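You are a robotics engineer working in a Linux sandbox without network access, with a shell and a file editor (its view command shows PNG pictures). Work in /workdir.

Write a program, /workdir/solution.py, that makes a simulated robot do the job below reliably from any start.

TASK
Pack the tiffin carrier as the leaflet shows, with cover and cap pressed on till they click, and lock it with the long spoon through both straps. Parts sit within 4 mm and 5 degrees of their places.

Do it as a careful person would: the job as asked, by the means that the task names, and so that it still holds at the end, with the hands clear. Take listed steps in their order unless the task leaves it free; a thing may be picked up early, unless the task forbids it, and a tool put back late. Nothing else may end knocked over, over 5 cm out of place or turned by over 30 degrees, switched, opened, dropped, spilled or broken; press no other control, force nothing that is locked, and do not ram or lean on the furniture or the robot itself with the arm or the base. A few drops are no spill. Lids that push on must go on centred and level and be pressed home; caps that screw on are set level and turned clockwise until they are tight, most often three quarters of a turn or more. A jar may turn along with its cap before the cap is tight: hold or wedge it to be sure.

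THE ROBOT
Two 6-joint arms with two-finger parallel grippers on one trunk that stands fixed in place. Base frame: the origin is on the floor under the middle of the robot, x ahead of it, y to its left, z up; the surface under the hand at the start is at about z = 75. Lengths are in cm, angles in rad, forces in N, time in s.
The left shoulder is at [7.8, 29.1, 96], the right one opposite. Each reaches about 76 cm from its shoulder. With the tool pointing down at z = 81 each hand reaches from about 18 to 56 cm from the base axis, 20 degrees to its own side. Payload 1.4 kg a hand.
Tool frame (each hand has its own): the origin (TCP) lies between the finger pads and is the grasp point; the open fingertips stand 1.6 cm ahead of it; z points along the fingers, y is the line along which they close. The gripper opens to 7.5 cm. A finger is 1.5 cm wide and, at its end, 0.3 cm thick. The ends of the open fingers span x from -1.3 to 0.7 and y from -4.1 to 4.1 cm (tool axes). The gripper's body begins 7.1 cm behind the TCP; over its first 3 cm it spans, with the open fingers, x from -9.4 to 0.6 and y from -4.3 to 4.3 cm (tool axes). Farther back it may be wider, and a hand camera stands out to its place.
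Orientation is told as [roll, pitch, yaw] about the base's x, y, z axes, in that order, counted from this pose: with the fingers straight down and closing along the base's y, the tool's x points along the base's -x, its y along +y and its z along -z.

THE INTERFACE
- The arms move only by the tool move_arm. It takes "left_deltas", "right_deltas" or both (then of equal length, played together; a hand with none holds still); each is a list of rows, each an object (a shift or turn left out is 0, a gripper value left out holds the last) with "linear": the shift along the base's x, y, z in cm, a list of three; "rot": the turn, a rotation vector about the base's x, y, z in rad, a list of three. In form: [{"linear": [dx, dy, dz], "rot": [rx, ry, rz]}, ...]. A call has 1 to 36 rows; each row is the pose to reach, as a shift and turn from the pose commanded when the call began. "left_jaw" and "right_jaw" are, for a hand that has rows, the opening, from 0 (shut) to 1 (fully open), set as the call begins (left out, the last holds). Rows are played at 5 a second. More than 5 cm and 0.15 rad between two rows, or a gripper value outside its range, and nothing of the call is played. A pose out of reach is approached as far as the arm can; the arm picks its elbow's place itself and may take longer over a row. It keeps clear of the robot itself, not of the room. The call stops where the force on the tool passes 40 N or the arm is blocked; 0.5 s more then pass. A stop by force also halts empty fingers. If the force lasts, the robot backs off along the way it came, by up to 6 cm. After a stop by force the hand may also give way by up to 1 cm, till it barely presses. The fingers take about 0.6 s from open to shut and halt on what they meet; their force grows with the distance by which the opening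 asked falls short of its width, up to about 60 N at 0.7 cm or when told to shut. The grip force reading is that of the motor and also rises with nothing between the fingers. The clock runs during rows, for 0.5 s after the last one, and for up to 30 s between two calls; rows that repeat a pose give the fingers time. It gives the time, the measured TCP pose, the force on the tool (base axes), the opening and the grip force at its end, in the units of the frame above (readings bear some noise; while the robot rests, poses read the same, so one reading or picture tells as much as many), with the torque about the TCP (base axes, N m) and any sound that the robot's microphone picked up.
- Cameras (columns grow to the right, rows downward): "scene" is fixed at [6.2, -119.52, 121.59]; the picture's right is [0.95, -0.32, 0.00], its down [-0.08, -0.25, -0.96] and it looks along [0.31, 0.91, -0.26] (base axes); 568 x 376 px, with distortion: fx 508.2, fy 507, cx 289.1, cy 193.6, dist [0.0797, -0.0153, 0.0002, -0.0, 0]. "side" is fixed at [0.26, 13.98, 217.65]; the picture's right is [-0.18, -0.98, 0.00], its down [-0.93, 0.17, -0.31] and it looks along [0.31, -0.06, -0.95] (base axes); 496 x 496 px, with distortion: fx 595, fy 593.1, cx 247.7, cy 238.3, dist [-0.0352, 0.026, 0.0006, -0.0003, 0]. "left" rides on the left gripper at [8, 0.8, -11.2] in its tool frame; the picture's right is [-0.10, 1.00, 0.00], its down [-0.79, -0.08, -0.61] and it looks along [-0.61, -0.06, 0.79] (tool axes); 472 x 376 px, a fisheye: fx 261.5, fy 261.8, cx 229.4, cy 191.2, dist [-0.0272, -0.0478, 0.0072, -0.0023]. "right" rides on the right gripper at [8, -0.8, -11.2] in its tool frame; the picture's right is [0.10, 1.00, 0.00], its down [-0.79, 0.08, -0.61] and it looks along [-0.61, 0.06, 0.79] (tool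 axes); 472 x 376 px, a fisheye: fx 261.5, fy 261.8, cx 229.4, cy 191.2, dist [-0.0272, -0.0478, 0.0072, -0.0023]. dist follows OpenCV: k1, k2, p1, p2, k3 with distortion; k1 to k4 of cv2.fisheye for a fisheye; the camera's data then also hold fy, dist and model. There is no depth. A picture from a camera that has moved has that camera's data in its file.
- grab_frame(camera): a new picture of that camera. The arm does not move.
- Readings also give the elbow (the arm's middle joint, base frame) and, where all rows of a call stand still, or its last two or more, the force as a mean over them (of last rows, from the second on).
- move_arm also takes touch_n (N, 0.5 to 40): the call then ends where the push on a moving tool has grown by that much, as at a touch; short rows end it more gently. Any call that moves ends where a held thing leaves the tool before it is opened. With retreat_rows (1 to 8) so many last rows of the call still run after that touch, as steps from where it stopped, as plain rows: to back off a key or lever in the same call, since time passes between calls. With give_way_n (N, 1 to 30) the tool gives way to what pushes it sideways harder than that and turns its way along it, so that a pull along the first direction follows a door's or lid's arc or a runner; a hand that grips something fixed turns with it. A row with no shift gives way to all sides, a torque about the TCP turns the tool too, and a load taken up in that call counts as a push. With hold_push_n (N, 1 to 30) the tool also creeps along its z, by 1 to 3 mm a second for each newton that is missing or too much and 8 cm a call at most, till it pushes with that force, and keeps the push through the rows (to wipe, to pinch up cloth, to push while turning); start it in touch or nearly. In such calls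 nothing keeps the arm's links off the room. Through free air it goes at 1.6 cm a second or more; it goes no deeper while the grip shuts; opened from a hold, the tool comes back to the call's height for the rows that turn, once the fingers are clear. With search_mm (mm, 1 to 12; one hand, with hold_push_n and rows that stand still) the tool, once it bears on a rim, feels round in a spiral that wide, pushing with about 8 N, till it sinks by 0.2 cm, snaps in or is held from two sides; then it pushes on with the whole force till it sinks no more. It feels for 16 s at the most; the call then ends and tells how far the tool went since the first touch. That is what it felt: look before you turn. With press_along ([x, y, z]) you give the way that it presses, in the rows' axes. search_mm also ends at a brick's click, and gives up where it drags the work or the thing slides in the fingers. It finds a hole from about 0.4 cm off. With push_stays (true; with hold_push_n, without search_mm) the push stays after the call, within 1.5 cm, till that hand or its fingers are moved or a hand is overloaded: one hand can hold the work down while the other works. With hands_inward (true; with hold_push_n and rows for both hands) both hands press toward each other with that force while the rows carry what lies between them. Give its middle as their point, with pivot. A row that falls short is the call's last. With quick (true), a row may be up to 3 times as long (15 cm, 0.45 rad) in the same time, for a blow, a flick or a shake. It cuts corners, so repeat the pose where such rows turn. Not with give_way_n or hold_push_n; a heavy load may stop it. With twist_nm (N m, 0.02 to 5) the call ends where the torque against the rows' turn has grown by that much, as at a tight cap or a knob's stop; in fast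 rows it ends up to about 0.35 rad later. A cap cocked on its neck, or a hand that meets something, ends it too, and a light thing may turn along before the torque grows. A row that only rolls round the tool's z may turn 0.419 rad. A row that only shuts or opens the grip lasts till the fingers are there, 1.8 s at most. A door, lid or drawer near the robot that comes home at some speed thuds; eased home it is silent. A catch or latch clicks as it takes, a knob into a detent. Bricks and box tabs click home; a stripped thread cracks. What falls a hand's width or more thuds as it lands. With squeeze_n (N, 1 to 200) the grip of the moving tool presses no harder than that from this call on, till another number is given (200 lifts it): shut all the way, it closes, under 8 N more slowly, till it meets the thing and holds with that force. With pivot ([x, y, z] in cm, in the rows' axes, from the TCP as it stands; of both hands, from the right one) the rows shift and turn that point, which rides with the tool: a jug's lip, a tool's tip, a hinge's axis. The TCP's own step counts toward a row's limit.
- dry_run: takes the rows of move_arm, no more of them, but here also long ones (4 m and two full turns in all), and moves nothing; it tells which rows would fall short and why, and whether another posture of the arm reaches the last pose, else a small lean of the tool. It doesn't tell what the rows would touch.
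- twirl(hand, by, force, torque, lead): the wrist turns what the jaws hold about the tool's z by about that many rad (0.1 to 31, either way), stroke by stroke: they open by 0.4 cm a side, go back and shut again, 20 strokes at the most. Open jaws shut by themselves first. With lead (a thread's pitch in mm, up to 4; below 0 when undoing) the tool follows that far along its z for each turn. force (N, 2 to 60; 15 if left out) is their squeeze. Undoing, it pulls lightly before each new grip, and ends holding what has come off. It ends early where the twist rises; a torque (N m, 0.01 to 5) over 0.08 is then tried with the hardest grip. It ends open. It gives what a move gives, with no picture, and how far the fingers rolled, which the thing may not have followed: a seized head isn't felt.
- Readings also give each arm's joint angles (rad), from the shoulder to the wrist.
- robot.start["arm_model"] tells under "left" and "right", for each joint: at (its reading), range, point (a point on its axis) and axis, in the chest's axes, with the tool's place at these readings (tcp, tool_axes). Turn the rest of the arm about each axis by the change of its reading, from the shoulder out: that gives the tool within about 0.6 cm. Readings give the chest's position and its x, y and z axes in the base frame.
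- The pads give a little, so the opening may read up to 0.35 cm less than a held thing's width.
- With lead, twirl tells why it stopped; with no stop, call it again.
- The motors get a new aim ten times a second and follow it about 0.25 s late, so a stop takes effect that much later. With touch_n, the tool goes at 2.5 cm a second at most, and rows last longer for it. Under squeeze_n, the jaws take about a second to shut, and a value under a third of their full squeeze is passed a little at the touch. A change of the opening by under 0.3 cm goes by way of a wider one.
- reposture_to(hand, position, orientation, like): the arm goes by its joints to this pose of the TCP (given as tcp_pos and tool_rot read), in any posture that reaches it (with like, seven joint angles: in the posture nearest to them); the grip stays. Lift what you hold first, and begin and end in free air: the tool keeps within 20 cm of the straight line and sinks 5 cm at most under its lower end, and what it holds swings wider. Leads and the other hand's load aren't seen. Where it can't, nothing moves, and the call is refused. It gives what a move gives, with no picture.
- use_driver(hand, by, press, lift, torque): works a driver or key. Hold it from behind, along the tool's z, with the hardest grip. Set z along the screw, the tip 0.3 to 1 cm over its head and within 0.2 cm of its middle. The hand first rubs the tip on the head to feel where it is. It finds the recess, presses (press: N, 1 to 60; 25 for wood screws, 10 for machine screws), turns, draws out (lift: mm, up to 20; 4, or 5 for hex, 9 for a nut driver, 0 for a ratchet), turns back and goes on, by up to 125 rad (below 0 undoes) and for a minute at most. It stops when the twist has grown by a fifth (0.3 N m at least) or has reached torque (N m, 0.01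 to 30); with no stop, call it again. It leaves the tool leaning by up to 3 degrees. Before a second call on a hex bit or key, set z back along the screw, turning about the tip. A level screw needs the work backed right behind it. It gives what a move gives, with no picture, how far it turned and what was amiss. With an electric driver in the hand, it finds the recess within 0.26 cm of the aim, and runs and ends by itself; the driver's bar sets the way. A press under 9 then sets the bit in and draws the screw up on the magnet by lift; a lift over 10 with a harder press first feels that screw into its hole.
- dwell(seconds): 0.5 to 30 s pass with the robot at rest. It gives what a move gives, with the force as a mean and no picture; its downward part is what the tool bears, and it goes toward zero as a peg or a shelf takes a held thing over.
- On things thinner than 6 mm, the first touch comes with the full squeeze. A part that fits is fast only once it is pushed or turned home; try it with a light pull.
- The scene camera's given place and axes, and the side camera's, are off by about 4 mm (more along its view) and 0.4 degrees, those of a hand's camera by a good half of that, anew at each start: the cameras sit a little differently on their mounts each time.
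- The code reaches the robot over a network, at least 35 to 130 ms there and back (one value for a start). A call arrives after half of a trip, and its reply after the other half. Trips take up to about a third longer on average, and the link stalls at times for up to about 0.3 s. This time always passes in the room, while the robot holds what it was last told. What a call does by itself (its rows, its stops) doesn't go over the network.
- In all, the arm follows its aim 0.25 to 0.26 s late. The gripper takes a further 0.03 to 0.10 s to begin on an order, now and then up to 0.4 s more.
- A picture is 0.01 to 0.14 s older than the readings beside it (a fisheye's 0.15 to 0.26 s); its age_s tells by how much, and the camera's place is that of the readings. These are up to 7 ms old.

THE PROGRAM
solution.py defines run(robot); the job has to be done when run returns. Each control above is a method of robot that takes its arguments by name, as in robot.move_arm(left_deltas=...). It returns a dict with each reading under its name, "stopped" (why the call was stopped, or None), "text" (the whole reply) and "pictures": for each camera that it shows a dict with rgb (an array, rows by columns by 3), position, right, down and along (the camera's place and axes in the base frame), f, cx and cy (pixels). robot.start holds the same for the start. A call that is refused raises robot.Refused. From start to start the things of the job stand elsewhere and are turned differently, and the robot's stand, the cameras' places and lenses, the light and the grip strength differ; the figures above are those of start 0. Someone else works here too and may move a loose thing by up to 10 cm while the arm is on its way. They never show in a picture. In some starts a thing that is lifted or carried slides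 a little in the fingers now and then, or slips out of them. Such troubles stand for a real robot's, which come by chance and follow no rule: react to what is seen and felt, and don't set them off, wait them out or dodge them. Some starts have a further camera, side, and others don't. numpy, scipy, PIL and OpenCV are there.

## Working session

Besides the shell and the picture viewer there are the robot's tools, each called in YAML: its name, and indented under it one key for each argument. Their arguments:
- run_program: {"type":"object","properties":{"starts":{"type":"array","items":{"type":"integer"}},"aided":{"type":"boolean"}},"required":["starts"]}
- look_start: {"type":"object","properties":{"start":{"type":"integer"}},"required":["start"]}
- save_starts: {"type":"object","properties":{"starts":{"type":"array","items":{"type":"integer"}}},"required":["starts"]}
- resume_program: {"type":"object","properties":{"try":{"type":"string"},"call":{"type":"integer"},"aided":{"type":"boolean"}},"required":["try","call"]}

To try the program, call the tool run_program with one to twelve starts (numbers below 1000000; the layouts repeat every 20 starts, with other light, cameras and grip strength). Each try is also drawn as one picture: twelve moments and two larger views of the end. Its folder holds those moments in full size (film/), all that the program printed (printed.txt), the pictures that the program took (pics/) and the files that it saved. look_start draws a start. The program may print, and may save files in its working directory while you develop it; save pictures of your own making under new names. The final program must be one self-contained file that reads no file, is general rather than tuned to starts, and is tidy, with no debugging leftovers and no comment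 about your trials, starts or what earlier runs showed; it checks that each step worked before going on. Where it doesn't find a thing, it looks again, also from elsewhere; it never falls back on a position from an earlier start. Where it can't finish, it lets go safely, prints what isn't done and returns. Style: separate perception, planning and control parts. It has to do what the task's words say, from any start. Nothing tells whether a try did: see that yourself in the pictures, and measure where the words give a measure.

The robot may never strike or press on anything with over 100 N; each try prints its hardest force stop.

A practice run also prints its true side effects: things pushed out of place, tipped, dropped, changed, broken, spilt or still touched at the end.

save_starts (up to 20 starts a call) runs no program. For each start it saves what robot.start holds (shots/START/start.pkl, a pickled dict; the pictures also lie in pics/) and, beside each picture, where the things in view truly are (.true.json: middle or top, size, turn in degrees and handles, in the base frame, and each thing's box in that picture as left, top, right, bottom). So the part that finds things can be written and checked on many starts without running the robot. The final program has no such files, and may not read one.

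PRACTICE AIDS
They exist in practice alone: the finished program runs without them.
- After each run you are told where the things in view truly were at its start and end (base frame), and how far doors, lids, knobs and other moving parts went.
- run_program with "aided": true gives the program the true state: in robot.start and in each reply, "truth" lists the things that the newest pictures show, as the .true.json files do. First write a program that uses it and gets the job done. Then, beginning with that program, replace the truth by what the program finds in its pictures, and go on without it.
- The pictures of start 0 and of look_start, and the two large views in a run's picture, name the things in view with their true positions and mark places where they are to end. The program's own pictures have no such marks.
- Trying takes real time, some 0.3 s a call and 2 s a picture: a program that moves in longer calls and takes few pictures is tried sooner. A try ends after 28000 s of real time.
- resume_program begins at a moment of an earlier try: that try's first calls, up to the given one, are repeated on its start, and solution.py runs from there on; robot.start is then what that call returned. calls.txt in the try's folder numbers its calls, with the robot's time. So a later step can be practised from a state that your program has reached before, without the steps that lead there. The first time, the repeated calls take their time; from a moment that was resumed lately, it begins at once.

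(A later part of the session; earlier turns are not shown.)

```bash
cd /workdir && cat src/e_kinematics.py src/f_world.py
```

```text
# ======================================================================================
# The arm's joints: heading, three pitches, the wrist's swing and its roll.
# ======================================================================================

def about(axis, angles):
    """Turns about the x, y or z axis (0, 1, 2) for an array of angles."""
    i, j = (axis + 1) % 3, (axis + 2) % 3
    R = np.zeros(np.shape(angles) + (3, 3))
    R[..., axis, axis] = 1
    R[..., i, i] = R[..., j, j] = np.cos(angles)
    R[..., j, i] = np.sin(angles)
    R[..., i, j] = -R[..., j, i]
    return R


class Kinematics:
    AXES = (2, 1, 1, 1, 0, 2)
    LINK_MASSES = (0.0, 1.5, 1.0, 0.45, 0.4, 0.7)

    def __init__(self, start, hand):
        model, chest = start['arm_model'][hand], np.array(start['chest position'], float)
        used = [i for i, axis in enumerate(model['axis']) if np.linalg.norm(axis) > 0.5]
        points, axes = np.array(model['point'])[used] + chest, unit(np.array(model['axis'])[used])
        tool = pose(np.array(model['tcp']) + chest, Rotation.from_matrix(np.array(model['tool_axes']).T).as_matrix())
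        wrist = points[5] + axes[5] * ((points[4] - points[5]) @ axes[5])
        self.base = np.array([points[0, 0], points[0, 1], points[1, 2]])
        self.links = [np.linalg.norm(points[1] - self.base) * X]
        self.links += [np.linalg.norm(b - a) * Z for a, b in ((points[1], points[2]), (points[2], points[3]), (points[3], wrist))]
        self.links += [0 * Z, -apply(inverse(tool), wrist) * (1, 0, 1)]
        joints = self.solve(tool)
        sense = np.sign((self.chain(joints)[2] * axes).sum(1))
        spare = np.array(model['range'])[used] - np.array(model['at'])[used, None]
        self.limits = np.sort(joints[:, None] + sense[:, None] * spare, axis=1)

    def chain(self, joints):
        """The tool's pose, and the place and axis of each joint."""
        joints = np.asarray(joints, float)
        R, at = np.eye(3), self.base + np.zeros(joints.shape[:-1] + (3,))
        points, axes = [], []
        for i, axis in enumerate(self.AXES):
            R = R @ about(axis, joints[..., i])
            points.append(at)
            axes.append(R[..., axis])
            at = at + R @ self.links[i]
        tool = np.zeros(joints.shape[:-1] + (4, 4))
        tool[..., :3, :3], tool[..., :3, 3], tool[..., 3, 3] = R, at, 1
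        return tool, np.stack(points, -2), np.stack(axes, -2)

    def tool(self, joints):
        return self.chain(joints)[0]

    def solve(self, tool):
        """The joints for tool poses; out of reach the elbow's angle is below zero."""
        R = tool[..., :3, :3]
        wrist = tool[..., :3, 3] - R @ self.links[5] - self.base
        heading = np.arctan2(wrist[..., 1], wrist[..., 0])
        M = about(2, -heading) @ R
        pitch = np.arctan2(M[..., 0, 2], M[..., 2, 2]) % (2 * np.pi)
        upper, fore, short = (self.links[i][2] for i in (1, 2, 3))
        out = np.hypot(wrist[..., 0], wrist[..., 1]) - self.links[0][0] - short * np.sin(pitch)
        up = wrist[..., 2] - short * np.cos(pitch)
        cos = (out ** 2 + up ** 2 - upper ** 2 - fore ** 2) / (2 * upper * fore)
        elbow = np.where(cos > 1, 1 - cos, np.arccos(np.clip(cos, -1, 1)))
        shoulder = np.arctan2(out, up) - np.arctan2(fore * np.sin(elbow), upper + fore * np.cos(elbow))
        return np.stack([heading, shoulder, elbow, pitch - shoulder - elbow,
                         -np.arcsin(np.clip(M[..., 1, 2], -1, 1)), np.arctan2(M[..., 1, 0], M[..., 1, 1])], -1)

    def room(self, joints):
        """How far the nearest joint is from its limit; a nearly straight elbow counts as one."""
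        spare = np.minimum(joints - self.limits[:, 0], self.limits[:, 1] - joints).min(-1)
        return np.minimum(spare, 0.6 * (joints[..., 2] - 0.25))

    def body_gap(self, tools):
        """How far the camera and the ends of the gripper's rail stay from the shoulder and from the platform under it."""
        gaps = []
        for point, radius in (((8, 0, -11.2), 2.7), ((0, 5.7, -6), 1.5), ((0, -5.7, -6), 1.5)):
            x, y, z = np.moveaxis(tools[..., :3, :3] @ point + tools[..., :3, 3], -1, 0)
            shoulder = np.maximum(np.hypot(x - self.base[0], y - self.base[1]) - 7, z - self.base[2] - 8)
            platform = np.maximum(x - self.base[0] - 10.6 - np.clip(20 - np.abs(y), 0, 4), z - self.base[2] + 11.3)
            gaps.append(np.minimum(shoulder, platform) - radius)
        return np.min(gaps, 0)

    def jacobian(self, joints):
        """The tool's twist for each joint."""
        tool, points, axes = self.chain(joints)
        R = tool[:3, :3]
        return np.vstack([(np.cross(axes, tool[:3, 3] - points) @ R).T, (axes @ R).T])

    def weight_torques(self, joints, load):
        """Roughly what the links and a load (kg) at the tool put on each joint, in N m."""
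        tool, points, axes = self.chain(joints)
        centres = np.vstack([(points[:5] + points[1:]) / 2, apply(tool, (-4.2, 0, -9.5)), tool[:3, 3]])
        masses = np.append(self.LINK_MASSES, load)
        return np.array([-0.0981 * axes[j] @ np.cross(masses[j:] @ (centres[j:] - points[j]), Z) for j in range(6)])


# ======================================================================================
# Perception 3: one Kalman filter for the arms' hidden errors and the poses of all things.
# ======================================================================================

HANDS = ('left', 'right')


def spread_of(shift, rise, tilt, yaw):
    return np.diag(np.square([shift, shift, rise, tilt, tilt, yaw]))


class Posture:
    """What an arm reads at one moment, and the side from which each joint came."""

    def __init__(self, joints, side, opening, load=0.0):
        self.joints, self.side, self.opening, self.load = np.array(joints), np.array(side), opening, load


class View:
    """A hand camera's picture with the postures of both arms."""

    def __init__(self, picture, postures):
        self.picture, self.hand, self.postures = picture, picture.camera, postures


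class World:
    """Poses are kept in the axes of a parent: the room (None), a hand or another thing."""
    OFFSET, SAG, PLAY, DRIFT, MOUNT, BASE = (slice(6 * i, 6 * i + 6) for i in range(6))
    ERRORS = np.array([[0, 0, 0, 0, 0, 0], [0, 0.8, 1.0, 1.8, 4, 0], [-2.6, -1.0, -0.6, -0.4, -1.4, -0.4],
                       [0, 0, 0, 0, 0, 0], [0, 0, 0, -3, 0, 0], [0, 0, 0, 0, -15, 0]]).ravel() * 1e-3
    DOUBTS = np.array([[10, 10, 10, 35, 30, 42], [0, 0.7, 0.8, 2.5, 2.5, 2.5], [0.5, 0.5, 0.5, 0.6, 0.6, 0.6],
                       [0.8, 0.8, 1, 1.3, 1.3, 1.3], [170, 170, 200, 4, 4, 4], [1100, 800, 500, 5, 7, 0]]).ravel() * 1e-3
    FLOOR = spread_of(0.025, 0.04, 0.005, 0.004)

    def __init__(self, kinematics, mounts, postures):
        self.kinematics, self.mounts, self.postures = kinematics, mounts, dict(postures)
        self.errors = {hand: self.ERRORS.copy() for hand in HANDS}
        self.index = {hand: slice(36 * i, 36 * i + 36) for i, hand in enumerate(HANDS)}
        self.index.update({name: slice(72 + 6 * i, 78 + 6 * i) for i, name in enumerate(SHAPES)})
        self.spread = np.diag(np.concatenate([self.DOUBTS, self.DOUBTS, np.zeros(6 * len(SHAPES))]) ** 2)
        self.local, self.parent = {}, {}
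        for hand in HANDS:
            ahead = pose(kinematics[hand].base + (32, 0, -11), TOOL_DOWN)
            self.postures[hand] = Posture(kinematics[hand].solve(ahead), np.zeros(6), 0)
            self.tell(None, hand, ahead, (0.4, 0.4, 0.4, 1, 1, 1))
        self.postures = dict(postures)

    def copy(self):
        other = copy.copy(self)
        other.postures = dict(self.postures)
        other.errors = {hand: errors.copy() for hand, errors in self.errors.items()}
        other.spread, other.local, other.parent = self.spread.copy(), dict(self.local), dict(self.parent)
        return other

    def adopt(self, other):
        self.__dict__.update(other.__dict__)

    def assume(self, postures):
        """The arms are now in these postures; the unexplained part of their errors fades with the way gone."""
        for hand, posture in postures.items():
            way = np.linalg.norm(posture.joints - self.postures[hand].joints)
            kept = np.exp(-way / 0.4 - (0.08 if way > 1e-4 else 0))
            drift = np.arange(len(self.spread))[self.index[hand]][self.DRIFT]
            self.errors[hand][self.DRIFT] *= kept
            self.spread[drift] *= kept
            self.spread[:, drift] *= kept
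            self.spread[drift, drift] += (1 - kept ** 2) * self.DOUBTS[self.DRIFT] ** 2
            self.postures[hand] = posture

    def _causes(self, hand, posture):
        torques = self.kinematics[hand].weight_torques(posture.joints, posture.load)
        return np.hstack([np.eye(6), np.diag(torques), np.diag(posture.side), np.eye(6)])

    def joint_error(self, hand, posture=None):
        return self._causes(hand, posture or self.postures[hand]) @ self.errors[hand][:24]

    def true_joints(self, hand):
        return self.postures[hand].joints + self.joint_error(hand)

    def mount(self, hand):
        return twisted(self.mounts[hand], self.errors[hand][self.MOUNT])

    def stand(self, hand):
        """Carries poses from the axes of the arm's own model into the room."""
        foot = pose(self.kinematics[hand].base)
        return twisted(foot, self.errors[hand][self.BASE]) @ inverse(foot)

    def pose(self, name):
        """The pose in the room of a thing or a hand."""
        if name is None:
            return np.eye(4)
        if name in HANDS:
            return self.stand(name) @ self.kinematics[name].tool(self.true_joints(name))
        return self.pose(self.parent[name]) @ self.local[name]

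    def camera(self, hand):
        return self.pose(hand) @ self.mount(hand)

    def _slope(self, name):
        """How the twist of a pose follows from the filter's unknowns."""
        if name in self.local:
            slope = adjoint(inverse(self.local[name])) @ self._slope(self.parent[name])
            slope[:, self.index[name]] += np.eye(6)
            return slope
        slope = np.zeros((6, len(self.spread)))
        if name is not None:
            arm, joints, own = self.kinematics[name], self.true_joints(name), slope[:, self.index[name]]
            own[:, :24] = arm.jacobian(joints) @ self._causes(name, self.postures[name])
            own[:, self.BASE] = adjoint(inverse(arm.tool(joints)) @ pose(arm.base))
        return slope

    def _between(self, base, name):
        relative = inverse(self.pose(base)) @ self.pose(name)
        return relative, self._slope(name) - adjoint(inverse(relative)) @ self._slope(base)

    def between(self, base, name):
        """A thing's pose in the axes of another, with its covariance."""
        relative, slope = self._between(base, name)
        return relative, slope @ self.spread @ slope.T

    def _from_camera(self, hand, name):
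        relative, slope = self._between(hand, name)
        relative = inverse(self.mount(hand)) @ relative
        slope[:, self.index[hand]][:, self.MOUNT] -= adjoint(inverse(relative))
        return relative, slope

    def put(self, name, local, spread, parent=None):
        """Starts a thing afresh."""
        index = self.index[name]
        self.spread[index] = self.spread[:, index] = 0
        self.spread[index, index] = spread
        self.local[name], self.parent[name] = local, parent

    def turn_about(self, name, yaw):
        """Turns a thing's estimate about its own upright axis."""
        change, index = upright((0, 0, 0), yaw), self.index[name]
        lever = adjoint(inverse(change))
        self.local[name] = self.local[name] @ change
        self.spread[index] = lever @ self.spread[index]
        self.spread[:, index] = self.spread[:, index] @ lever.T

    def over_boards(self, points):
        """How far inside the nearest board's edge each point is."""
        inside = np.full(np.shape(points)[:-1], -np.inf)
        for board in BOARDS:
            if board in self.local:
                off = np.abs(apply(inverse(self.local[board]), points)[..., :2]) - BOARD_HALF
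                inside = np.maximum(inside, -np.linalg.norm(np.maximum(off, 0), axis=-1) - np.minimum(off.max(-1), 0))
        return inside

    def beyond_boards(self, points):
        """How far each point is beyond the far edges of the boards."""
        ends = np.array([apply(self.local[board], SHAPES[board].solids[0].points) for board in BOARDS])
        order = np.argsort(ends[:, :, 1].mean(1))
        return points[..., 0] - np.interp(points[..., 1], ends[order, :, 1].mean(1), ends[order, :, 0].max(1))

    def rest_pose(self, name, place):
        """How a thing would rest here; None where it may lean on a board's edge."""
        inside = self.over_boards(apply(place, X[None] * ([[-8], [7]] if name == 'spoon' else 0)))
        level = upright((*place[:2, 3], TABLE + BOARD * (inside.min() > 1.0)), yaw_of(place))
        if name in BOARDS or (name == 'frame' and inside.min() <= 1.0):
            return upright((*place[:2, 3], TABLE), yaw_of(place))
        if name == 'spoon' and place[2, 3] > TABLE + SPOON_REST - 0.45:
            return upright((*place[:2, 3], TABLE + SPOON_REST), yaw_of(place))
        if inside.min() <= 1.0 and inside.max() >= -RADII[name] - 0.7:
            return None
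        return level @ SPOON_LYING if name == 'spoon' else level

    def settle(self, name):
        """Takes in that a thing rests on the table or a board, unless it plainly does not."""
        place, spread = self.between(None, name)
        rest = self.rest_pose(name, place)
        if rest is not None and abs(rest[2, 3] - place[2, 3]) < 0.1 + 3 * np.sqrt(spread[2, 2]) and tilt_of(place) < 0.15:
            self.tell(None, name, rest, (9, 9, 0.03, 0.003, 0.003, 9))

    def lower(self, name, doubt):
        """A thing has dropped onto what is below it, within this many cm of straight down."""
        place = upright((*self.pose(name)[:2, 3], TABLE), yaw_of(self.pose(name)))
        rest = self.rest_pose(name, place)
        self.put(name, place if rest is None else rest, spread_of(doubt, doubt / 3, doubt / 10, doubt / 5))

    def topmost(self, name):
        """The highest of the parts that stand on a thing, or the thing itself."""
        return max([name] + [self.topmost(child) for child in self.children(name) if child != 'spoon'], key=lambda part: self.pose(part)[2, 3])

    def children(self, name):
        return [child for child, parent in self.parent.items() if parent == name]

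    def held(self):
        return [name for name, parent in self.parent.items() if parent in HANDS]

    def attach(self, name, parent):
        """From now on the thing rides with this parent."""
        relative, slope = self._between(parent, name)
        change = np.eye(len(self.spread))
        change[self.index[name]] = slope
        self.spread = change @ self.spread @ change.T
        self.local[name], self.parent[name] = relative, parent

    def shake(self, name, size):
        """The thing may have slid or rocked by about this many cm, in the fingers or on what it stands on."""
        if self.parent[name] in HANDS:
            lever = adjoint(inverse(self.local[name]))
            spread = lever @ spread_of(size, size, size / 4, size / 4) @ lever.T
        else:
            spread = spread_of(size, size / 3, size / 12, size / 5)
        self.spread[self.index[name], self.index[name]] += spread

    def _correct(self, slope, pull, shrink):
        cross = self.spread @ slope.T
        step = cross @ pull
        self.spread -= cross @ shrink @ cross.T
        self.spread = (self.spread + self.spread.T) / 2
        for hand in HANDS:
            self.errors[hand] += step[self.index[hand]]
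        for name in self.local:
            self.local[name] = twisted(self.local[name], step[self.index[name]])

    def tell(self, base, name, relative, doubts):
        """Takes in that a thing has this pose in the axes of another, each twist component within its doubt."""
        expected, slope = self._between(base, name)
        shrink = np.linalg.inv(slope @ self.spread @ slope.T + np.diag(np.square(doubts)))
        self._correct(slope, shrink @ twist_between(expected, relative), shrink)

    def hider(self, hand, but=None):
        """Tells which points, in the camera's axes, lie behind a gripper or a thing."""
        camera = self.camera(hand)
        blockers = [(Shape([], hand_solids(self.postures[h].opening)[:7 if h == hand else None]), self.pose(h)) for h in HANDS]
        blockers += [(SHAPES[name], self.pose(name)) for name in self.local if name != but and name not in BOARDS]

        def hidden(points):
            behind = np.zeros(len(points), bool)
            for shape, place in blockers:
                seen_from = inverse(place) @ camera
                behind |= shape.hides(apply(seen_from, points), seen_from[:3, 3], margin=0.2)
            return behind
        return hidden

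    def fit(self, view, name):
        """Fits a thing where the filter expects it; None if too little of it would be in sight."""
        expected, slope = self._from_camera(view.hand, name)
        margin = -250 if name in BOARDS else -70
        if expected[2, 3] < 0 or not view.picture.holds(view.picture.project(expected[:3, 3]), margin):
            return None
        spread = slope @ self.spread @ slope.T + self.FLOOR
        hidden = self.hider(view.hand, name)
        fit = fit_shape(view.picture, SHAPES[name], expected, spread, hidden)
        if fit is None or fit.count < 20:
            return None
        off = twist_between(expected, fit.relative)
        fit.surprise = float(off @ np.linalg.solve(spread, off))
        fit.likeness = view.picture.likeness(SHAPES[name], fit.relative, hidden)
        return fit

    def accept(self, view, name, fit):
        expected, slope = self._from_camera(view.hand, name)
        spread = slope @ self.spread @ slope.T + self.FLOOR
        pull = np.linalg.solve(spread, twist_between(expected, fit.relative))
        self._correct(slope, pull, np.linalg.solve(np.eye(6) + fit.information @ spread, fit.information))
```

```bash
cd /workdir && cat src/g_find.py src/h_grips.py
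```

```text
# ======================================================================================
# Perception 4: searching whole pictures for a thing, and testing each lead in all views.
# ======================================================================================

class Layer:
    """A picture laid onto a level plane, with its edges as complex numbers of doubled direction."""

    def __init__(self, picture, camera, z, step, nearer=0.0):
        self.picture, self.step = picture, step
        self.places = np.stack(np.meshgrid(np.arange(14, 74, step), camera[1, 3] + np.arange(-42, 42, step), [z], indexing='ij'), -1)[:, :, 0]
        self.rays = self.places - camera[:3, 3]
        pixels = picture.project((self.rays - nearer * unit(self.rays * (1, 1, 0))) @ camera[:3, :3])
        self.seen = picture.holds(pixels) & (np.linalg.norm(self.rays, axis=-1) < -3.2 * self.rays[..., 2])
        self.rgb = np.maximum(picture.sample(pixels, picture.smooth), 0)

    def edges(self, blur):
        log = np.log(self.rgb + 25)
        slope = cv2.Sobel(log, -1, 0, 1, scale=0.25) + 1j * cv2.Sobel(log, -1, 1, 0, scale=0.25)
        doubled = (slope * slope).mean(-1)
        field = doubled / (np.abs(doubled) + 0.05 ** 2) * self.seen
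        return (cv2.GaussianBlur(field.real, (0, 0), blur) + 1j * cv2.GaussianBlur(field.imag, (0, 0), blur)).astype(np.complex64)

    def colour(self, patch):
        return (patch.likeness(self.picture.tones(self.rgb)) * self.seen).astype(np.float32)

    def uprights(self):
        """Edges that run toward the point under the camera, as those of upright things do."""
        across = -np.exp(-2j * np.arctan2(self.rays[..., 1], self.rays[..., 0]))
        return cv2.dilate((self.edges(0.7) * across).real.astype(np.float32), np.ones((3, 3)))


def gathered(field, offsets, factors):
    """At each place, the mean of the field at some offsets (in cells) from it."""
    offsets = np.rint(offsets[:, :2]).astype(int)
    pad = np.abs(offsets).max()
    padded, (rows, columns) = np.pad(field, pad), field.shape
    total = sum(f * padded[i:i + rows, j:j + columns] for (i, j), f in zip(offsets + pad, factors))
    return total.real / len(offsets)


def leads_in(picture, camera, name, top, floor, allowed):
    """The two likeliest poses of a thing, known by its topmost part, at allowed places; in the camera's axes, each with a score."""
    shape, step = SHAPES[top], 0.6 if name in BOARDS else 0.3
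    points, normals = shape.sketch
    level = floor + (seat_height(top) - seat_height(name) if top != name else 0)
    layer = Layer(picture, camera, level + points[0, 2], step)
    edges = layer.edges(1.3 if name in BOARDS else 0.7)
    patches = [patch for patch in shape.patches if patch.normals[0, 2] > 0.5]
    colours = [Layer(picture, camera, level + patch.points[0, 2], step).colour(patch) for patch in patches]

    def score_at(yaw):
        R = turn(Z * yaw).T / step
        factors = np.exp(-2j * (np.arctan2(normals[:, 1], normals[:, 0]) + yaw)).astype(np.complex64)
        score = np.maximum(gathered(edges, points @ R, factors), 0)
        for patch, colour in zip(patches, colours):
            score *= gathered(colour, patch.points @ R, itertools.repeat(1))
        return score

    if name == 'frame':
        plate, yaws = cv2.dilate(score_at(0), np.ones((3, 3))), np.arange(0, np.pi, 0.1)
        straps = np.mean([Layer(picture, camera, TABLE + z, step).uprights() for z in np.arange(2, 14, 2.2)], 0)
        offsets = [turn(Z * yaw)[:, 0] * np.mean(STRAP_FACES) / step for yaw in yaws]
        scores = [plate * np.minimum(gathered(straps, o[None], [1]), gathered(straps, -o[None], [1])) for o in offsets]
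    else:
        yaws = np.arange(0, np.pi if name in BOARDS else 2 * np.pi if name == 'spoon' else 0.01, 0.07)
        scores = [score_at(yaw) for yaw in yaws]
    best, headings, leads = np.max(scores, 0) * allowed(layer.places), np.argmax(scores, 0), []
    if name in TINS:
        best *= 0.4 + cv2.blur(Layer(picture, camera, floor + 1.2, step, TIN_RADIUS).colour(shape.patches[-1]), (3, 3))
    for _ in range(2):
        cell = np.unravel_index(np.argmax(best), best.shape)
        place = layer.places[cell]
        leads.append((float(best[cell]), inverse(camera) @ upright((place[0], place[1], floor), yaws[headings[cell]])))
        best[np.linalg.norm(layer.places - place, axis=-1) < (15 if name in BOARDS else 3)] = 0
    return leads


GOOD = 0.55


def agreement(fit):
    """From 0 to 1: how well a fit's edges agree with the picture and its pose with what was expected."""
    return 0.0 if fit is None else fit.share() * min(1.0, 25 / (fit.surprise + 1e-9))


def quality(fit):
    """The same, counting the colours too."""
    return 0.0 if fit is None else agreement(fit) * min(1.0, fit.likeness / 0.4)


class Finder:
    MOST_LEADS = 10

    def __init__(self, world):
        self.world = world

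    def find(self, name, views, near=None):
        """Searches the views for a thing, if need be only around a place; tells whether it was found."""
        world, leads = self.world.copy(), []
        top = world.topmost(name) if name in world.local else name
        for view, (floor, allowed) in itertools.product(views, self._grounds(name, near)):
            world.assume(view.postures)
            found = leads_in(view.picture, world.camera(view.hand), name, top, floor, allowed)
            leads += [(score, view, relative) for score, relative in found if score > 0.02]
        leads.sort(key=lambda lead: -lead[0])
        best, most, explained = None, 0.15, []
        for score, view, relative in leads[:self.MOST_LEADS]:
            if sum(self._same(trial, name, view, relative) for trial in explained) >= 2:
                continue
            trial = world.copy()
            evidence = self._test(trial, name, top, view, relative, views)
            if evidence > 0.5:
                explained.append(trial)
            if evidence > most:
                best, most = trial, evidence
        if best is not None:
            best.settle(name)
            best.assume(self.world.postures)
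            self.world.adopt(best)
        return best is not None

    def in_carrier(self, name, places):
        """Whether a part at each place would be in or on the carrier, which has to be ready for it."""
        world = self.world
        ready = name in SEATS and all(world.parent.get(part) == SEATS[part][0] for part in ORDER[:ORDER.index(name)])
        reach = 8 if name == 'spoon' else 3
        return ready & (np.linalg.norm(places[..., :2] - world.pose('frame')[:2, 3], axis=-1) < reach)

    def _grounds(self, name, near):
        """The heights at which a thing may stand, each with a test of the places where it may."""
        floors = [0 if name in BOARDS else SPOON_REST if name == 'spoon' else BOARD / 2] + [0.75] * (name == 'spoon' and near is not None)
        grounds = [(TABLE + floor, functools.partial(self._allowed, name, near)) for floor in floors]
        if near is not None and name != 'frame' and self.in_carrier(name, self.world.pose('frame')[:3, 3]):
            seat = self.world.pose('frame')[2, 3] + seat_height(name)
            highest = STRAP_TOP - TIN_EARS[0] - seat_height(name) if name in TINS else 0 if name == 'spoon' else 2
            grounds += [(seat + rise, functools.partial(self.in_carrier, name)) for rise in np.arange(0, highest + 1, 2)]
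        return grounds

    def _allowed(self, name, near, places):
        world = self.world
        allowed = np.ones(places.shape[:-1], bool)
        for other in world.local:
            if (other in BOARDS) == (name in BOARDS) and other not in ('spoon', name) and world.parent[other] is None and near is None:
                allowed &= np.linalg.norm(places[..., :2] - world.pose(other)[:2, 3], axis=-1) > RADII.get(other, 15)
        if name in BOARDS:
            return allowed
        if near is not None:
            return (np.linalg.norm(places[..., :2] - near[:2], axis=-1) < 20) & (world.beyond_boards(places) < 7)
        return allowed & (world.over_boards(places) > 0 if name == 'spoon' else world.beyond_boards(places) < 4.5)

    @staticmethod
    def _same(trial, name, view, relative):
        trial.assume(view.postures)
        return np.linalg.norm((trial.camera(view.hand) @ relative - trial.pose(name))[:2, 3]) < 3.5

    def _test(self, trial, name, top, view, relative, views):
        """Takes a lead for true and sums up how much the views speak for or against it."""
        trial.assume(view.postures)
        place = trial.camera(view.hand) @ relative
        trial.put(name, place, self._doubt(trial, name, place))
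        trial.tell(view.hand, name, inverse(trial.pose(view.hand)) @ place, (0.9, 0.9, 1.5, 1, 1, 0.15))
        if name in EARED or name == 'frame':
            self._turn_to_ears(trial, name, view)
        evidence = 0.0
        for other in sorted(views, key=lambda v: np.linalg.norm(v.picture.given[:3, 3] - place[:3, 3]) * (v is not view)):
            trial.assume(other.postures)
            for part in dict.fromkeys((top, name)):
                fit = trial.fit(other, part)
                if quality(fit) > GOOD:
                    trial.accept(other, part, fit)
                elif other is view and part == top:
                    return 0.0
                if fit is not None:
                    evidence += (quality(fit) - 0.48) * min(1.0, fit.scan.weight.sum() / 40)
        return evidence

    @staticmethod
    def _doubt(world, name, place):
        rest = world.rest_pose(name, place)
        if name in BOARDS:
            return spread_of(10, 0.02, 0.001, 1)
        if name == 'spoon':
            return spread_of(10, 0.05, 0.005, 1) if abs(place[2, 3] - TABLE - SPOON_REST) < 0.1 else spread_of(10, 0.5, 0.08, 1)
        level = rest is not None and abs(rest[2, 3] - place[2, 3]) < 0.6
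        return spread_of(10, 0.5 if place[2, 3] < TABLE + 1 else 0.9, 0.02 if level else 0.2, 0.001 if name in ROUND else 1)

    @staticmethod
    def _turn_to_ears(trial, name, view):
        fit = trial.fit(view, name)
        if fit is None:
            return
        hidden, spread = trial.hider(view.hand, name), spread_of(0.1, 0.1, 0.015, 0.12)
        fits = [fit_shape(view.picture, SHAPES[name], fit.relative @ upright((0, 0, 0), yaw), spread, hidden)
                for yaw in np.arange(12) * np.pi / 12]
        best = max(filter(None, fits), key=lambda f: f.share() + f.share(EARS), default=fit)
        trial.turn_about(name, yaw_of(inverse(trial.pose(name)) @ trial.camera(view.hand) @ best.relative))


# ======================================================================================
# Planning 1: where the parts belong, how they can be gripped, and what room they take.
# ======================================================================================

WIDTHS = {'frame': 0.3, 'cover': 2 * KNOB_RADIUS, 'cap': 2 * CAP_RADIUS, 'pot': 2 * POT_RADIUS, 'lid': 0.78,
          'spoon': 2 * BOWL_RADII[1], **{tin: 0.3 for tin in TINS}}
MASSES = {'frame': 0.35, 'dal': 0.21, 'cover': 0.02, 'rice': 0.19, 'bread': 0.1, 'pot': 0.03, 'cap': 0.01, 'lid': 0.08, 'spoon': 0.03}
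GRIP_SPARE, RELEASE_SPARE = 2.0, 1.0
SPOON_RESTS = corners((-6, 4.3), np.linspace(-1.6, 1.6, 5), (-0.2, -0.8))


def grip_at(point, heading, lean, tip, roll=0.0):
    """The tool's pose with its pads on a point and its fingertips at a height."""
    R = tool_axes(heading, lean, roll)
    height = tip + 1.6 * np.cos(lean) + 0.7 * abs(np.sin(lean)) + 2 * abs(np.sin(roll))
    return pose(point + R[:, 2] * (height - point[2]) / R[2, 2], R)


@functools.lru_cache(None)
def grips_of(name):
    """Tool poses in the thing's axes, and a cost for how much less sure each grip is."""
    leans, sides, grips = (0.0, 0.15, 0.3, 0.45, 0.6, 0.75), (np.pi / 2, -np.pi / 2), []
    if name in TINS:
        for side, off, way, lean in itertools.product(sides, (-0.35, -0.17, 0, 0.17, 0.35), sides, leans):
            wall = turn(Z * (side + off)) @ (4.62, 0, 3.3)
            grips.append((grip_at(wall, side + off + way, lean, 2.5), abs(off) + 3 * (lean - 0.3) ** 2))
    elif name in ROUND:
        height, tips = {'cover': (1.0, (0.58,)), 'cap': (0.6, (0.22, 0.4)), 'pot': (1.9, (1.2, 1.6))}[name]
        for heading, lean, tip in itertools.product(np.arange(24) * np.pi / 12, leans, tips):
            grips.append((grip_at(Z * height, heading, lean, tip), 4 * (lean - 0.2) ** 2 + 3 * (tip - tips[0])))
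    elif name == 'lid':
        grips = [(grip_at(Z * LID_BAR, way, lean, 2.2), 3 * (lean - 0.2) ** 2) for way in sides for lean in leans]
    elif name == 'frame':
        for x, way, lean in itertools.product((1, -1), sides, leans + (0.9,)):
            grips.append((grip_at(np.array([x * np.mean(STRAP_FACES), 0, 12.8]), way, lean, 11.6), 3 * (lean - 0.3) ** 2))
    else:
        for way, off, lean, (roll, tip) in itertools.product((np.pi, 0), (0, 0.3, -0.3, 0.55, -0.55), leans[1:],
                                                             ((0, -1.0), (0.15, -1.0), (-0.15, -1.0), (0, -0.5), (0, -0.33))):
            cost = 3 * abs(off) + 6 * abs(roll) + (3 * (lean - 0.45) ** 2 if tip == -1.0 else 1 + 6 * (tip + 0.5) + 3 * lean)
            grips.append((grip_at(BOWL, way + off, lean, tip, roll), cost))
    return np.array([grip for grip, _ in grips]), np.array([cost for _, cost in grips])


@functools.lru_cache(None)
def cloud_of(name):
    """Points on those parts of a thing that a hand could run into."""
    if name == 'frame':
        heights = np.linspace(0.6, STRAP_TOP, 19)
        return np.vstack([corners((5.65, -5.65), (-0.8, 0.8), heights), ring(PLATE_RADIUS, PLATE, 16)])
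    if name == 'spoon':
        return np.vstack([spaced((SPOON_TIP, 0, 0.1), (5, 0, 0.1), 0.8), ring(1, 0, 10) * BOWL_RADII + BOWL])
    if name == 'lid':
        return np.vstack([ring(LID_RADIUS, 0.5, 24), corners((6.2, -6.2), (-1.2, 1.2), (0.7,)),
                          corners((0,), np.linspace(-2.3, 2.3, 6), (2.4, LID_BAR + 0.3))])
    if name in TINS:
        rolls = corners((-2, -1, 0, 1, 2), (-3.1, -2.4, 2.4, 3.1), (1.7,) if name == 'bread' else ()).reshape(-1, 3)
        return np.vstack([ring(TIN_RADIUS, TIN_HEIGHT, 32), ring(TIN_RADIUS, 1.5, 16), corners((6.2, -6.2), (-1.2, 1.2), TIN_EARS[1:]), rolls])
    if name == 'cover':
        return np.vstack([ring(COVER_RADIUS, COVER_HEIGHT, 24), ring(KNOB_RADIUS, KNOB_TOP, 6)])
    return np.vstack([ring(RADII[name], POT_HEIGHT if name == 'pot' else CAP_HEIGHT, 12), ring(RADII[name], 0.3, 6)])


@functools.lru_cache(None)
def bulk_of(name):
    """A convex solid around a thing."""
    points = cloud_of(name)
    outline = points[ConvexHull(points[:, :2]).vertices][::2 if name != 'spoon' else 1]
    ends = points[np.abs(points[:, 0]) > 5.5]
    zs = (-0.5, 0.3) if name == 'spoon' else (0, points[:, 2].max())
    return Block(np.vstack([np.vstack([outline, ends]) * (1, 1, 0) + Z * z for z in zs]))


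def spine_of(name):
    """Points within a thing's radius of which all of it lies, seen from above."""
    return spaced((-8, 0, 0), (7.5, 0, 0), 1.5) if name == 'spoon' else np.zeros((1, 3))


def seat_poses(name):
    """The equally good poses of a part in the axes of what it sits on."""
    yaws = np.arange(24) * np.pi / 12 if name in ROUND else (0, np.pi)
    return np.array([upright((0, 0, 0), yaw) @ pose(SEATS[name][1]) for yaw in yaws])


def seat_error(name, local):
    """How far a part, posed in the axes of what it sits on, is shifted and turned from its seat."""
    miss = min((twist_between(seat, local) for seat in seat_poses(name)), key=lambda twist: np.linalg.norm(twist[3:]))
    return float(np.linalg.norm(miss[:3])), tilt_of(local) if name in ROUND else float(np.linalg.norm(miss[3:]))


def gates_of(name):
    """The narrow places on a part's way in: how far before the seat each comes, and the points of the part that meet it."""
    if name == 'spoon':
        return [(x - SPOON_TIP - SEATS[name][1][0], SPOON_TIP * X[None]) for x in (STRAP_FACES[1], -STRAP_FACES[0])]
    if name in EARED:
        ear = (LID_EARS if name == 'lid' else TIN_EARS)[0]
        return [(STRAP_TOP - ear - seat_height(name), corners((5.6, -5.6), (0,), (ear,)))]
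    return [({'cover': TIN_HEIGHT, 'pot': RING_TOP, 'cap': POT_HEIGHT}[name] - SEATS[name][1][2], ring(RADII[name], 0, 8))]


def run_up(name):
    """The straight way by which a part comes to its seat, from the seat back to its start, in the part's axes."""
    return X * (gates_of(name)[0][0] + 2.0) if name == 'spoon' else Z * (STRAP_TOP + 1.2 - seat_height(name))
```

```bash
cd /workdir && cat src/i_plan.py
```

```text
# ======================================================================================
# Planning 2: choosing hands, grips, free spots and routes.
# ======================================================================================

def gaps(solids, places, points):
    """For each place of a set of convex solids, about how far the nearest of some points is."""
    centre = places[:, :3, 3].mean(0)
    points = points[np.linalg.norm(points - centre, axis=1) < 24 + np.linalg.norm(places[:, :3, 3] - centre, axis=1).max()]
    if not len(points):
        return np.full(len(places), np.inf)
    local = ((points - places[:, None, :3, 3]) @ places[:, :3, :3]).astype(np.float32).transpose(2, 0, 1)
    nearest = [functools.reduce(np.maximum, (a * local[0] + b * local[1] + c * local[2] + d for a, b, c, d in solid.planes.astype(np.float32)))
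               for solid in solids]
    return np.min(nearest, (0, 2))


def vertices(solids, places):
    points = np.vstack([solid.points[solid.hull.vertices] for solid in solids])
    return points @ places[:, :3, :3].transpose(0, 2, 1) + places[:, None, :3, 3]


def tightness(gap, least, comfortable):
    """No cost where there is comfortable room, 3 at the least room, endless below that."""
    return np.where(gap > least, 3 * np.square(np.clip((comfortable - gap) / (comfortable - least), 0, 1)), np.inf)


def spines(name, poses):
    return spine_of(name) @ poses[:, :3, :3].transpose(0, 2, 1) + poses[:, None, :3, 3]


def free_room(name, poses, points):
    """How far the nearest of some points would be from a thing in each pose."""
    return KDTree(points[:, :2]).query(spines(name, poses)[..., :2])[0].min(1) - RADII[name]


class Transfer:
    """A thing, the hand and grip to take it with, and the pose to bring it to; final if that is its seat."""

    def __init__(self, name, hand, grip, goal, cost, final):
        self.name, self.hand, self.grip, self.goal, self.cost, self.final = name, hand, grip, goal, cost, final


class Planner:
    HOVER = 6.0
    WRIST = Block(corners((-13.2, -1.5), (-3.7, 3.7), (-24, -14)))

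    def __init__(self, world):
        self.world = world
        self.fixtures = np.zeros((0, 3))
        self.doubts = {name: np.zeros((len(HANDS), len(grips_of(name)[1]))) for name in WIDTHS}

    def distrust(self, transfer):
        """Makes the grips that are like one that failed less attractive."""
        alike = np.linalg.norm((grips_of(transfer.name)[0] - transfer.grip)[:, :3, :3], axis=(1, 2)) < 0.4
        self.doubts[transfer.name][HANDS.index(transfer.hand)] += 0.6 * alike

    def joints(self, hand, tools):
        """The true joint angles for tool poses in the room."""
        return self.world.kinematics[hand].solve(inverse(self.world.stand(hand)) @ tools)

    def room(self, hand, tools):
        """How much spare the arm has, in rad at its joints; a centimetre from its own body counts as 0.07."""
        arm = self.world.kinematics[hand]
        return np.minimum(arm.room(self.joints(hand, tools) - self.world.joint_error(hand)), 0.07 * arm.body_gap(tools))

    def strain(self, hand, tools):
        return tightness(self.room(hand, tools), 0.06, 0.35)

    def obstacles(self, but=()):
        world = self.world
        clouds = [apply(world.pose(name), cloud_of(name)) for name in world.local
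                  if name not in BOARDS and name not in but and world.parent[name] not in HANDS]
        return np.vstack(clouds + [self.fixtures])

    def floor_gap(self, points):
        return (points[..., 2] - TABLE - BOARD * (self.world.over_boards(points) > -0.25)).min(-1)

    def trespass(self, points):
        """Beyond the boards stand other things, which are not mapped."""
        beyond = self.world.beyond_boards(points) - 1 - 0.4 * np.maximum(points[..., 2] - TABLE - 10, 0)
        return 0.15 * np.square(np.maximum(beyond, 0)).max(-1)

    def crowding(self, tools, opening, points):
        solids = hand_solids(opening)
        body = vertices(solids[4:], tools)
        return (tightness(gaps(solids, tools, points), 0.2, 1.8) + tightness(self.floor_gap(body), 0.8, 3) + self.trespass(body)
                + tightness(self.floor_gap(vertices(solids[:4], tools)), 0.08, 0.15))

    def grips(self, name):
        """The grips to choose from, with their costs by hand; a held thing has only the one."""
        holder = self.world.parent[name]
        if holder in HANDS:
            return inverse(self.world.local[name])[None], np.array([[0 if hand == holder else np.inf] for hand in HANDS])
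        grips, costs = grips_of(name)
        return grips, costs + self.doubts[name]

    def lift(self, name):
        """How far straight up the fingers have to go from a thing to be clear."""
        return self.HOVER if self.world.parent[name] is None or name == 'spoon' else max(self.HOVER, run_up(name)[2])

    def headroom(self, hand):
        """How far an empty hand should rise to be above the things around it."""
        tool, points = self.world.pose(hand), self.obstacles()
        near = points[np.linalg.norm(points[:, :2] - tool[:2, 3], axis=1) < 7]
        rises = np.arange(0, near[:, 2].max(initial=TABLE + 3) + 3.5 - tool[2, 3], 0.5)
        return max((rise for rise in rises if self.room(hand, shifted(tool, Z * rise)) > 0.02), default=0.0)

    def stands_level(self, name):
        return self.world.parent[name] is None and tilt_of(self.world.pose(name)) < 0.03

    def effort(self, name, places, way, spare, points=None):
        """The cost, by hand, place and grip, of holding a thing anywhere on a straight way (in its axes) from these places."""
        tools = places[:, None] @ self.grips(name)[0]
        ways = (places[:, :3, :3] @ way)[:, None] + 0 * tools[..., :3, 3]
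        _, first, back = np.unique(np.round(tools.reshape(-1, 16), 2) + 0.0, axis=0, return_index=True, return_inverse=True)
        shape, tools, ways = tools.shape[:2], tools.reshape(-1, 4, 4)[first], ways.reshape(-1, 3)[first]

        def at(share, chosen=slice(None)):
            moved = tools[chosen].copy()
            moved[:, :3, 3] += share * ways[chosen]
            return moved
        costs = np.array([np.maximum(self.strain(hand, at(0)), self.strain(hand, at(1))) for hand in HANDS])
        useful = np.isfinite(costs).any(0)
        if points is not None and useful.any():
            shares = np.linspace(0, 1, int(np.linalg.norm(way) / 2.5) + 2)
            costs[:, useful] += np.max([self.crowding(at(share, useful), WIDTHS[name] + spare, points) for share in shares], 0)
        return costs[:, back.ravel()].reshape((2,) + shape)

    def picking(self, name, points):
        """The cost, by hand and grip, of taking a thing up from where it is."""
        costs = self.grips(name)[1]
        if self.world.parent[name] in HANDS:
            return costs
        return costs + self.effort(name, self.world.pose(name)[None], Z * self.lift(name), GRIP_SPARE, points)[:, 0]

    def seating(self, name, points):
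        seats = self.world.pose(SEATS[name][0]) @ seat_poses(name)
        return seats, self.effort(name, seats, run_up(name), RELEASE_SPARE, points)

    def _best(self, name, costs, goals, final=False):
        hand, goal, grip = np.unravel_index(np.argmin(costs), costs.shape)
        cost = float(costs[hand, goal, grip])
        return Transfer(name, HANDS[hand], self.grips(name)[0][grip], goals[goal], cost, final) if np.isfinite(cost) else None

    def to_seat(self, name):
        """The best way to take a part straight to its seat, or None."""
        points = self.obstacles(but=[name])
        seats, costs = self.seating(name, points)
        return self._best(name, costs + self.picking(name, points)[:, None], seats, final=True)

    def to_any(self, name, goals, extra):
        """The best way to put a thing down at one of some goals, each with a cost of its own, or None."""
        if not len(goals):
            return None
        points = self.obstacles(but=[name])
        costs = self.picking(name, points)[:, None] + extra[:, None]
        rough = (costs + self.effort(name, goals, Z * self.HOVER, RELEASE_SPARE)).min((0, 2))
        chosen = np.argsort(rough)[:16]
        return self._best(name, costs[:, chosen] + self.effort(name, goals[chosen], Z * self.HOVER, RELEASE_SPARE, points), goals[chosen])

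    def to_spot(self, name, onward=None, shunned=None):
        """The best way to put a thing down on a free spot from which it is easy to go on; onward is that cost by hand and grip."""
        goals = self.spots(name, 3.0, np.arange(0, 2 * np.pi, np.pi / 2 if name in ROUND else np.pi / 6))
        others = self.obstacles(but=[name])
        if shunned is not None:
            others = np.vstack([others, ring(PLATE_RADIUS + 2, 0, 16) + shunned, shunned])
        crowded = tightness(free_room(name, goals, others), 1.5, 5.0)
        goals, crowded = goals[np.isfinite(crowded)], crowded[np.isfinite(crowded)]
        tools = goals[:, None] @ grips_of(name)[0]
        again = np.array([self.strain(hand, tools) for hand in HANDS]) + grips_of(name)[1] + (0 if onward is None else onward[:, None])
        way = np.linalg.norm(goals[:, :3, 3] - self.world.pose(name)[:3, 3], axis=1)
        return self.to_any(name, goals, again.min((0, 2)) + crowded + 0.02 * way)

    def toward_seat(self, name):
        """The next transfer for a part: to its seat, or else to a spot from which that is easier."""
        for other in set(self.world.held()) - {name}:
            return self.to_spot(other)
        direct = self.to_seat(name)
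        if direct and (self.world.parent[name] is not None or direct.cost < (12 if name == 'spoon' else 4)):
            return direct
        relay = self.to_spot(name, self.seating(name, self.obstacles(but=[name]))[1].min(1))
        if relay and (direct is None or relay.cost + 2 < direct.cost):
            return relay
        return direct or self.clear_around(name)

    def clear_around(self, name):
        """Takes the nearest loose part away from a thing that can't be gripped."""
        place = self.world.pose(name)[:3, 3]
        near = sorted((np.linalg.norm(self.world.pose(other)[:3, 3] - place), other) for other in self.loose() if other not in (name, 'spoon'))
        return next(filter(None, (self.to_spot(other, shunned=place) for distance, other in near if distance < 16)), None)

    def loose(self):
        return [name for name in ORDER if self.world.parent[name] is None]

    def spots(self, name, step, yaws):
        """Poses in which a thing would stand level, on the table or on a board; the spoon's are a little above that."""
        world, radius = self.world, RADII[name] + 0.8
        boards = np.vstack([apply(world.pose(board), SHAPES[board].solids[0].points) for board in BOARDS])
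        low, high = boards.min(0) + (2.5, 4, 0), boards.max(0) - (0, 4, 0)
        poses = np.array([upright(place, yaw) for place in corners(*map(np.arange, low[:2], high[:2], (step, step)), (TABLE,)) for yaw in yaws])
        points = spines(name, poses)
        inside = world.over_boards(points)
        level = (inside > radius).all(1) | (inside < -radius).all(1)
        within = (points[..., :2] >= low[:2] - 0.01).all(-1) & (points[..., 1] < high[1]) & (world.beyond_boards(points) < -radius - 1)
        poses[:, 2, 3] += BOARD * (inside[:, 0] > 0) + 1.15 * (name == 'spoon')
        return poses[level & within.all(1)]

    def station_costs(self, stations):
        """For poses of the frame: how hard it is to bring every part there."""
        total, middle = np.zeros(len(stations)), upright((36, 0, TABLE), np.pi / 2)
        for name in self.loose():
            grips, grip_costs = grips_of(name)
            seats = pose(Z * (seat_height(name) - SEATS[name][1][2])) @ seat_poses(name)[::3 if name in ROUND else 1]
            tools = (middle @ seats)[:, None] @ grips
            fitting = self.crowding(tools.reshape(-1, 4, 4), WIDTHS[name] + RELEASE_SPARE, apply(middle, cloud_of('frame'))).reshape(tools.shape[:2])
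            picking = np.minimum(self.picking(name, self.obstacles(but=[name, 'frame'])), grip_costs + (25 if name == 'spoon' else 5))
            easiest = np.full(len(stations), 40.0)
            for hand, costs in zip(HANDS, picking[:, None] + fitting):
                best = np.argsort(costs.ravel())[:150]
                seat, grip = np.unravel_index(best, costs.shape)
                ends = [stations[:, None] @ (seats[seat] @ pose(share * run_up(name)) @ grips[grip]) for share in (0, 1)]
                easiest = np.minimum(easiest, (costs.ravel()[best] + np.maximum(*(self.strain(hand, end) for end in ends))).min(1))
            total += easiest
        return total

    def toward_station(self):
        """The next transfer that gets the frame to a good place to work at; None once it stands at one."""
        for other in set(self.world.held()) - {'frame'}:
            return self.to_spot(other)
        world, stations = self.world, self.spots('frame', 2.0, np.arange(8) * np.pi / 8)
        rooms = {name: free_room('frame', stations, apply(world.pose(name), cloud_of(name))) for name in self.loose()}
        crowded = sum(np.minimum(tightness(room, 2.0, 4.5), np.inf if name == 'spoon' else 3.0) for name, room in rooms.items())
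        stations, crowded = stations[crowded < 7], crowded[crowded < 7]
        *costs, staying = self.station_costs(np.concatenate([stations, world.pose('frame')[None]]))
        way = np.linalg.norm(stations[:, :3, 3] - world.pose('frame')[:3, 3], axis=1)
        costs = costs + crowded + 1.5 * (stations[:, 2, 3] > TABLE) + 0.05 * way
        move = self.to_any('frame', np.concatenate([stations, stations @ upright((0, 0, 0), np.pi)]), np.tile(costs, 2))
        if self.stands_level('frame') and (move is None or staying < move.cost + 2):
            return None
        for name in self.loose():
            if move and world.parent['frame'] is None and free_room('frame', move.goal[None], apply(world.pose(name), cloud_of(name)))[0] < 2.0:
                return self.to_spot(name, shunned=move.goal[:3, 3])
        return move

    def arm_points(self, hand):
        """Points on a hand, on what it holds and on its forearm."""
        world = self.world
        tool, joints, _ = world.kinematics[hand].chain(world.true_joints(hand))
        links = [spaced(a, b, 3) + side for a, b in zip(joints[2:4], joints[3:5]) for side in 4 * np.vstack([np.eye(3), -np.eye(3)])]
        held = [apply(world.pose(name), cloud_of(name)) for name in world.children(hand)]
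        return np.vstack([vertices(hand_solids(world.postures[hand].opening), world.pose(hand)[None])[0], *links, *held])

    def clearance(self, hand, tools, opening, points):
        """The least room, at each pose, around a hand and what it holds."""
        solids = hand_solids(opening)
        unrolled = np.array([tool @ upright((-4.4, 0, 0), -roll) @ pose(4.4 * X) for tool, roll in zip(tools, self.joints(hand, tools)[:, 5])])
        room = [gaps(solids, tools, points), gaps([self.WRIST], unrolled, points), self.floor_gap(vertices(solids, tools))]
        for name in self.world.children(hand):
            places = tools @ self.world.local[name]
            room += [gaps([bulk_of(name)], places, points), self.floor_gap(vertices([bulk_of(name)], places))]
        return np.min(room, 0)

    def route(self, hand, target, opening):
        """Tool poses from here to a target: up, round the arm's foot and down, as low as the things allow."""
        start, foot = self.world.pose(hand), self.world.kinematics[hand].base
        points = np.vstack([self.obstacles(), self.arm_points(other_hand(hand))])
        (a0, r0, z0, yaw0, tilt0), (a1, r1, z1, yaw1, tilt1) = polar(start, foot), polar(target, foot)
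        retilt, best, least = turn_of(tilt0.T @ tilt1), None, np.inf
        ends = np.minimum(self.clearance(hand, np.array([start, target]), opening, points), 1.0)
        rise = 0.25 if self.world.children(hand) else 0.05
        options = {(max(h, z0), min(r, r0), max(h, z1), min(r, r1)) for h in (0, 85, 88, 91, 94, 97, 100) for r in (99, 44, 36, 28)}
        for cost, (h0, near0, h1, near1) in sorted((rise * (o[0] + o[2]) - 0.05 * (o[1] + o[3]), o) for o in options):
            if cost >= least:
                break
            keys = np.array([[a0, r0, z0, 0], [a0, near0, h0, 0], [a1, near1, h1, 1], [a1, r1, z1, 1]])
            steps = rounded(keys, (40, 1, 1, 1 + 12 * abs(yaw1 - yaw0) + 20 * np.linalg.norm(retilt)))
            tools = np.array([pose((foot[0] + r * np.cos(a), foot[1] + r * np.sin(a), z),
                                   turn(Z * (a + yaw0 + s * (yaw1 - yaw0))) @ tilt0 @ turn(s * retilt)) for a, r, z, s in steps])
            room = self.room(hand, tools)
            if room.min() < min(0.03, room[0] - 0.01, room[-1] - 0.01):
                continue
            along = np.linspace(0, 1, len(tools))
            gap = self.clearance(hand, tools, opening, points)
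            wanted = np.minimum(ends[0] + 0.25 * along * len(tools), ends[1] + 0.25 * along[::-1] * len(tools))
            if (gap < np.minimum(wanted, 1.0) - 0.3).any():
                continue
            cost += 0.6 * np.square(np.maximum(np.minimum(wanted, 3.0) - gap, 0)).sum()
            cost += self.trespass(vertices(hand_solids(opening)[4:], tools)).mean()
            if cost < least:
                best, least = tools, cost
        return best

    def viewpoints(self, hand, point, distance, count=1, across=0 * X, shunned=np.zeros((0, 3))):
        """Tool poses, from different sides, from which the camera sees a point clear of the fingers, if possible across a direction."""
        world, foot = self.world, self.world.kinematics[hand].base
        outward = np.arctan2(*(point - foot)[1::-1])
        tools, costs = [], []
        for yaw, lean, farther in itertools.product(np.linspace(-1.5, 1.5, 11), (0.1, 0.3, 0.5, 0.7), (0, 5, 10, 16)):
            R = tool_axes(outward + yaw, lean)
            tools.append(pose(point - R @ (world.mounts[hand][:3, 3] + (distance + farther) * unit(np.array([-0.27, 0, 1]))), R))
            level = np.linalg.norm(across) * 3 * (0.7 - lean)
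            costs.append(0.2 * abs(yaw) + 0.2 * farther + lean + level + 4 * (turn(Z * (outward + yaw))[:, 0] @ across) ** 2)
        tools, chosen = np.array(tools), []
        points = np.vstack([self.obstacles(), self.arm_points(other_hand(hand)), shunned])
        costs = costs + self.strain(hand, tools) + tightness(self.clearance(hand, tools, world.postures[hand].opening, points), 2, 4)
        costs += 0.2 * np.maximum(24 - np.linalg.norm(tools[:, :2, 3] - foot[:2], axis=1), 0)
        while len(chosen) < count and np.isfinite(costs.min()):
            chosen.append(tools[np.argmin(costs)])
            costs[np.abs(tools[:, :3, 1] @ chosen[-1][:3, 1]) > 0.8] = np.inf
        return chosen


def other_hand(hand):
    return HANDS[hand == HANDS[0]]


def polar(tool, foot):
    """Bearing, distance and height from the arm's foot, the heading beyond that bearing, and the tilt that is left."""
    x, y = tool[:2, 3] - foot[:2]
    bearing, heading = np.arctan2(y, x), np.arctan2(-tool[0, 1], tool[1, 1])
    return bearing, np.hypot(x, y), tool[2, 3], wrap(heading - bearing), turn(-Z * heading) @ tool[:3, :3]


def rounded(keys, scales):
    """Steps of about a centimetre through key points, with the corners rounded."""
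    lengths = np.append(0, np.cumsum(np.linalg.norm(np.diff(keys, axis=0) * scales, axis=1) + 1e-6))
    at = np.linspace(0, lengths[-1], int(lengths[-1]) + 3)
    steps = np.stack([np.interp(at, lengths, column) for column in keys.T], -1)
    for _ in range(3):
        steps[1:-1] = (steps[:-2] + steps[1:-1] + steps[2:]) / 3
    return steps
```

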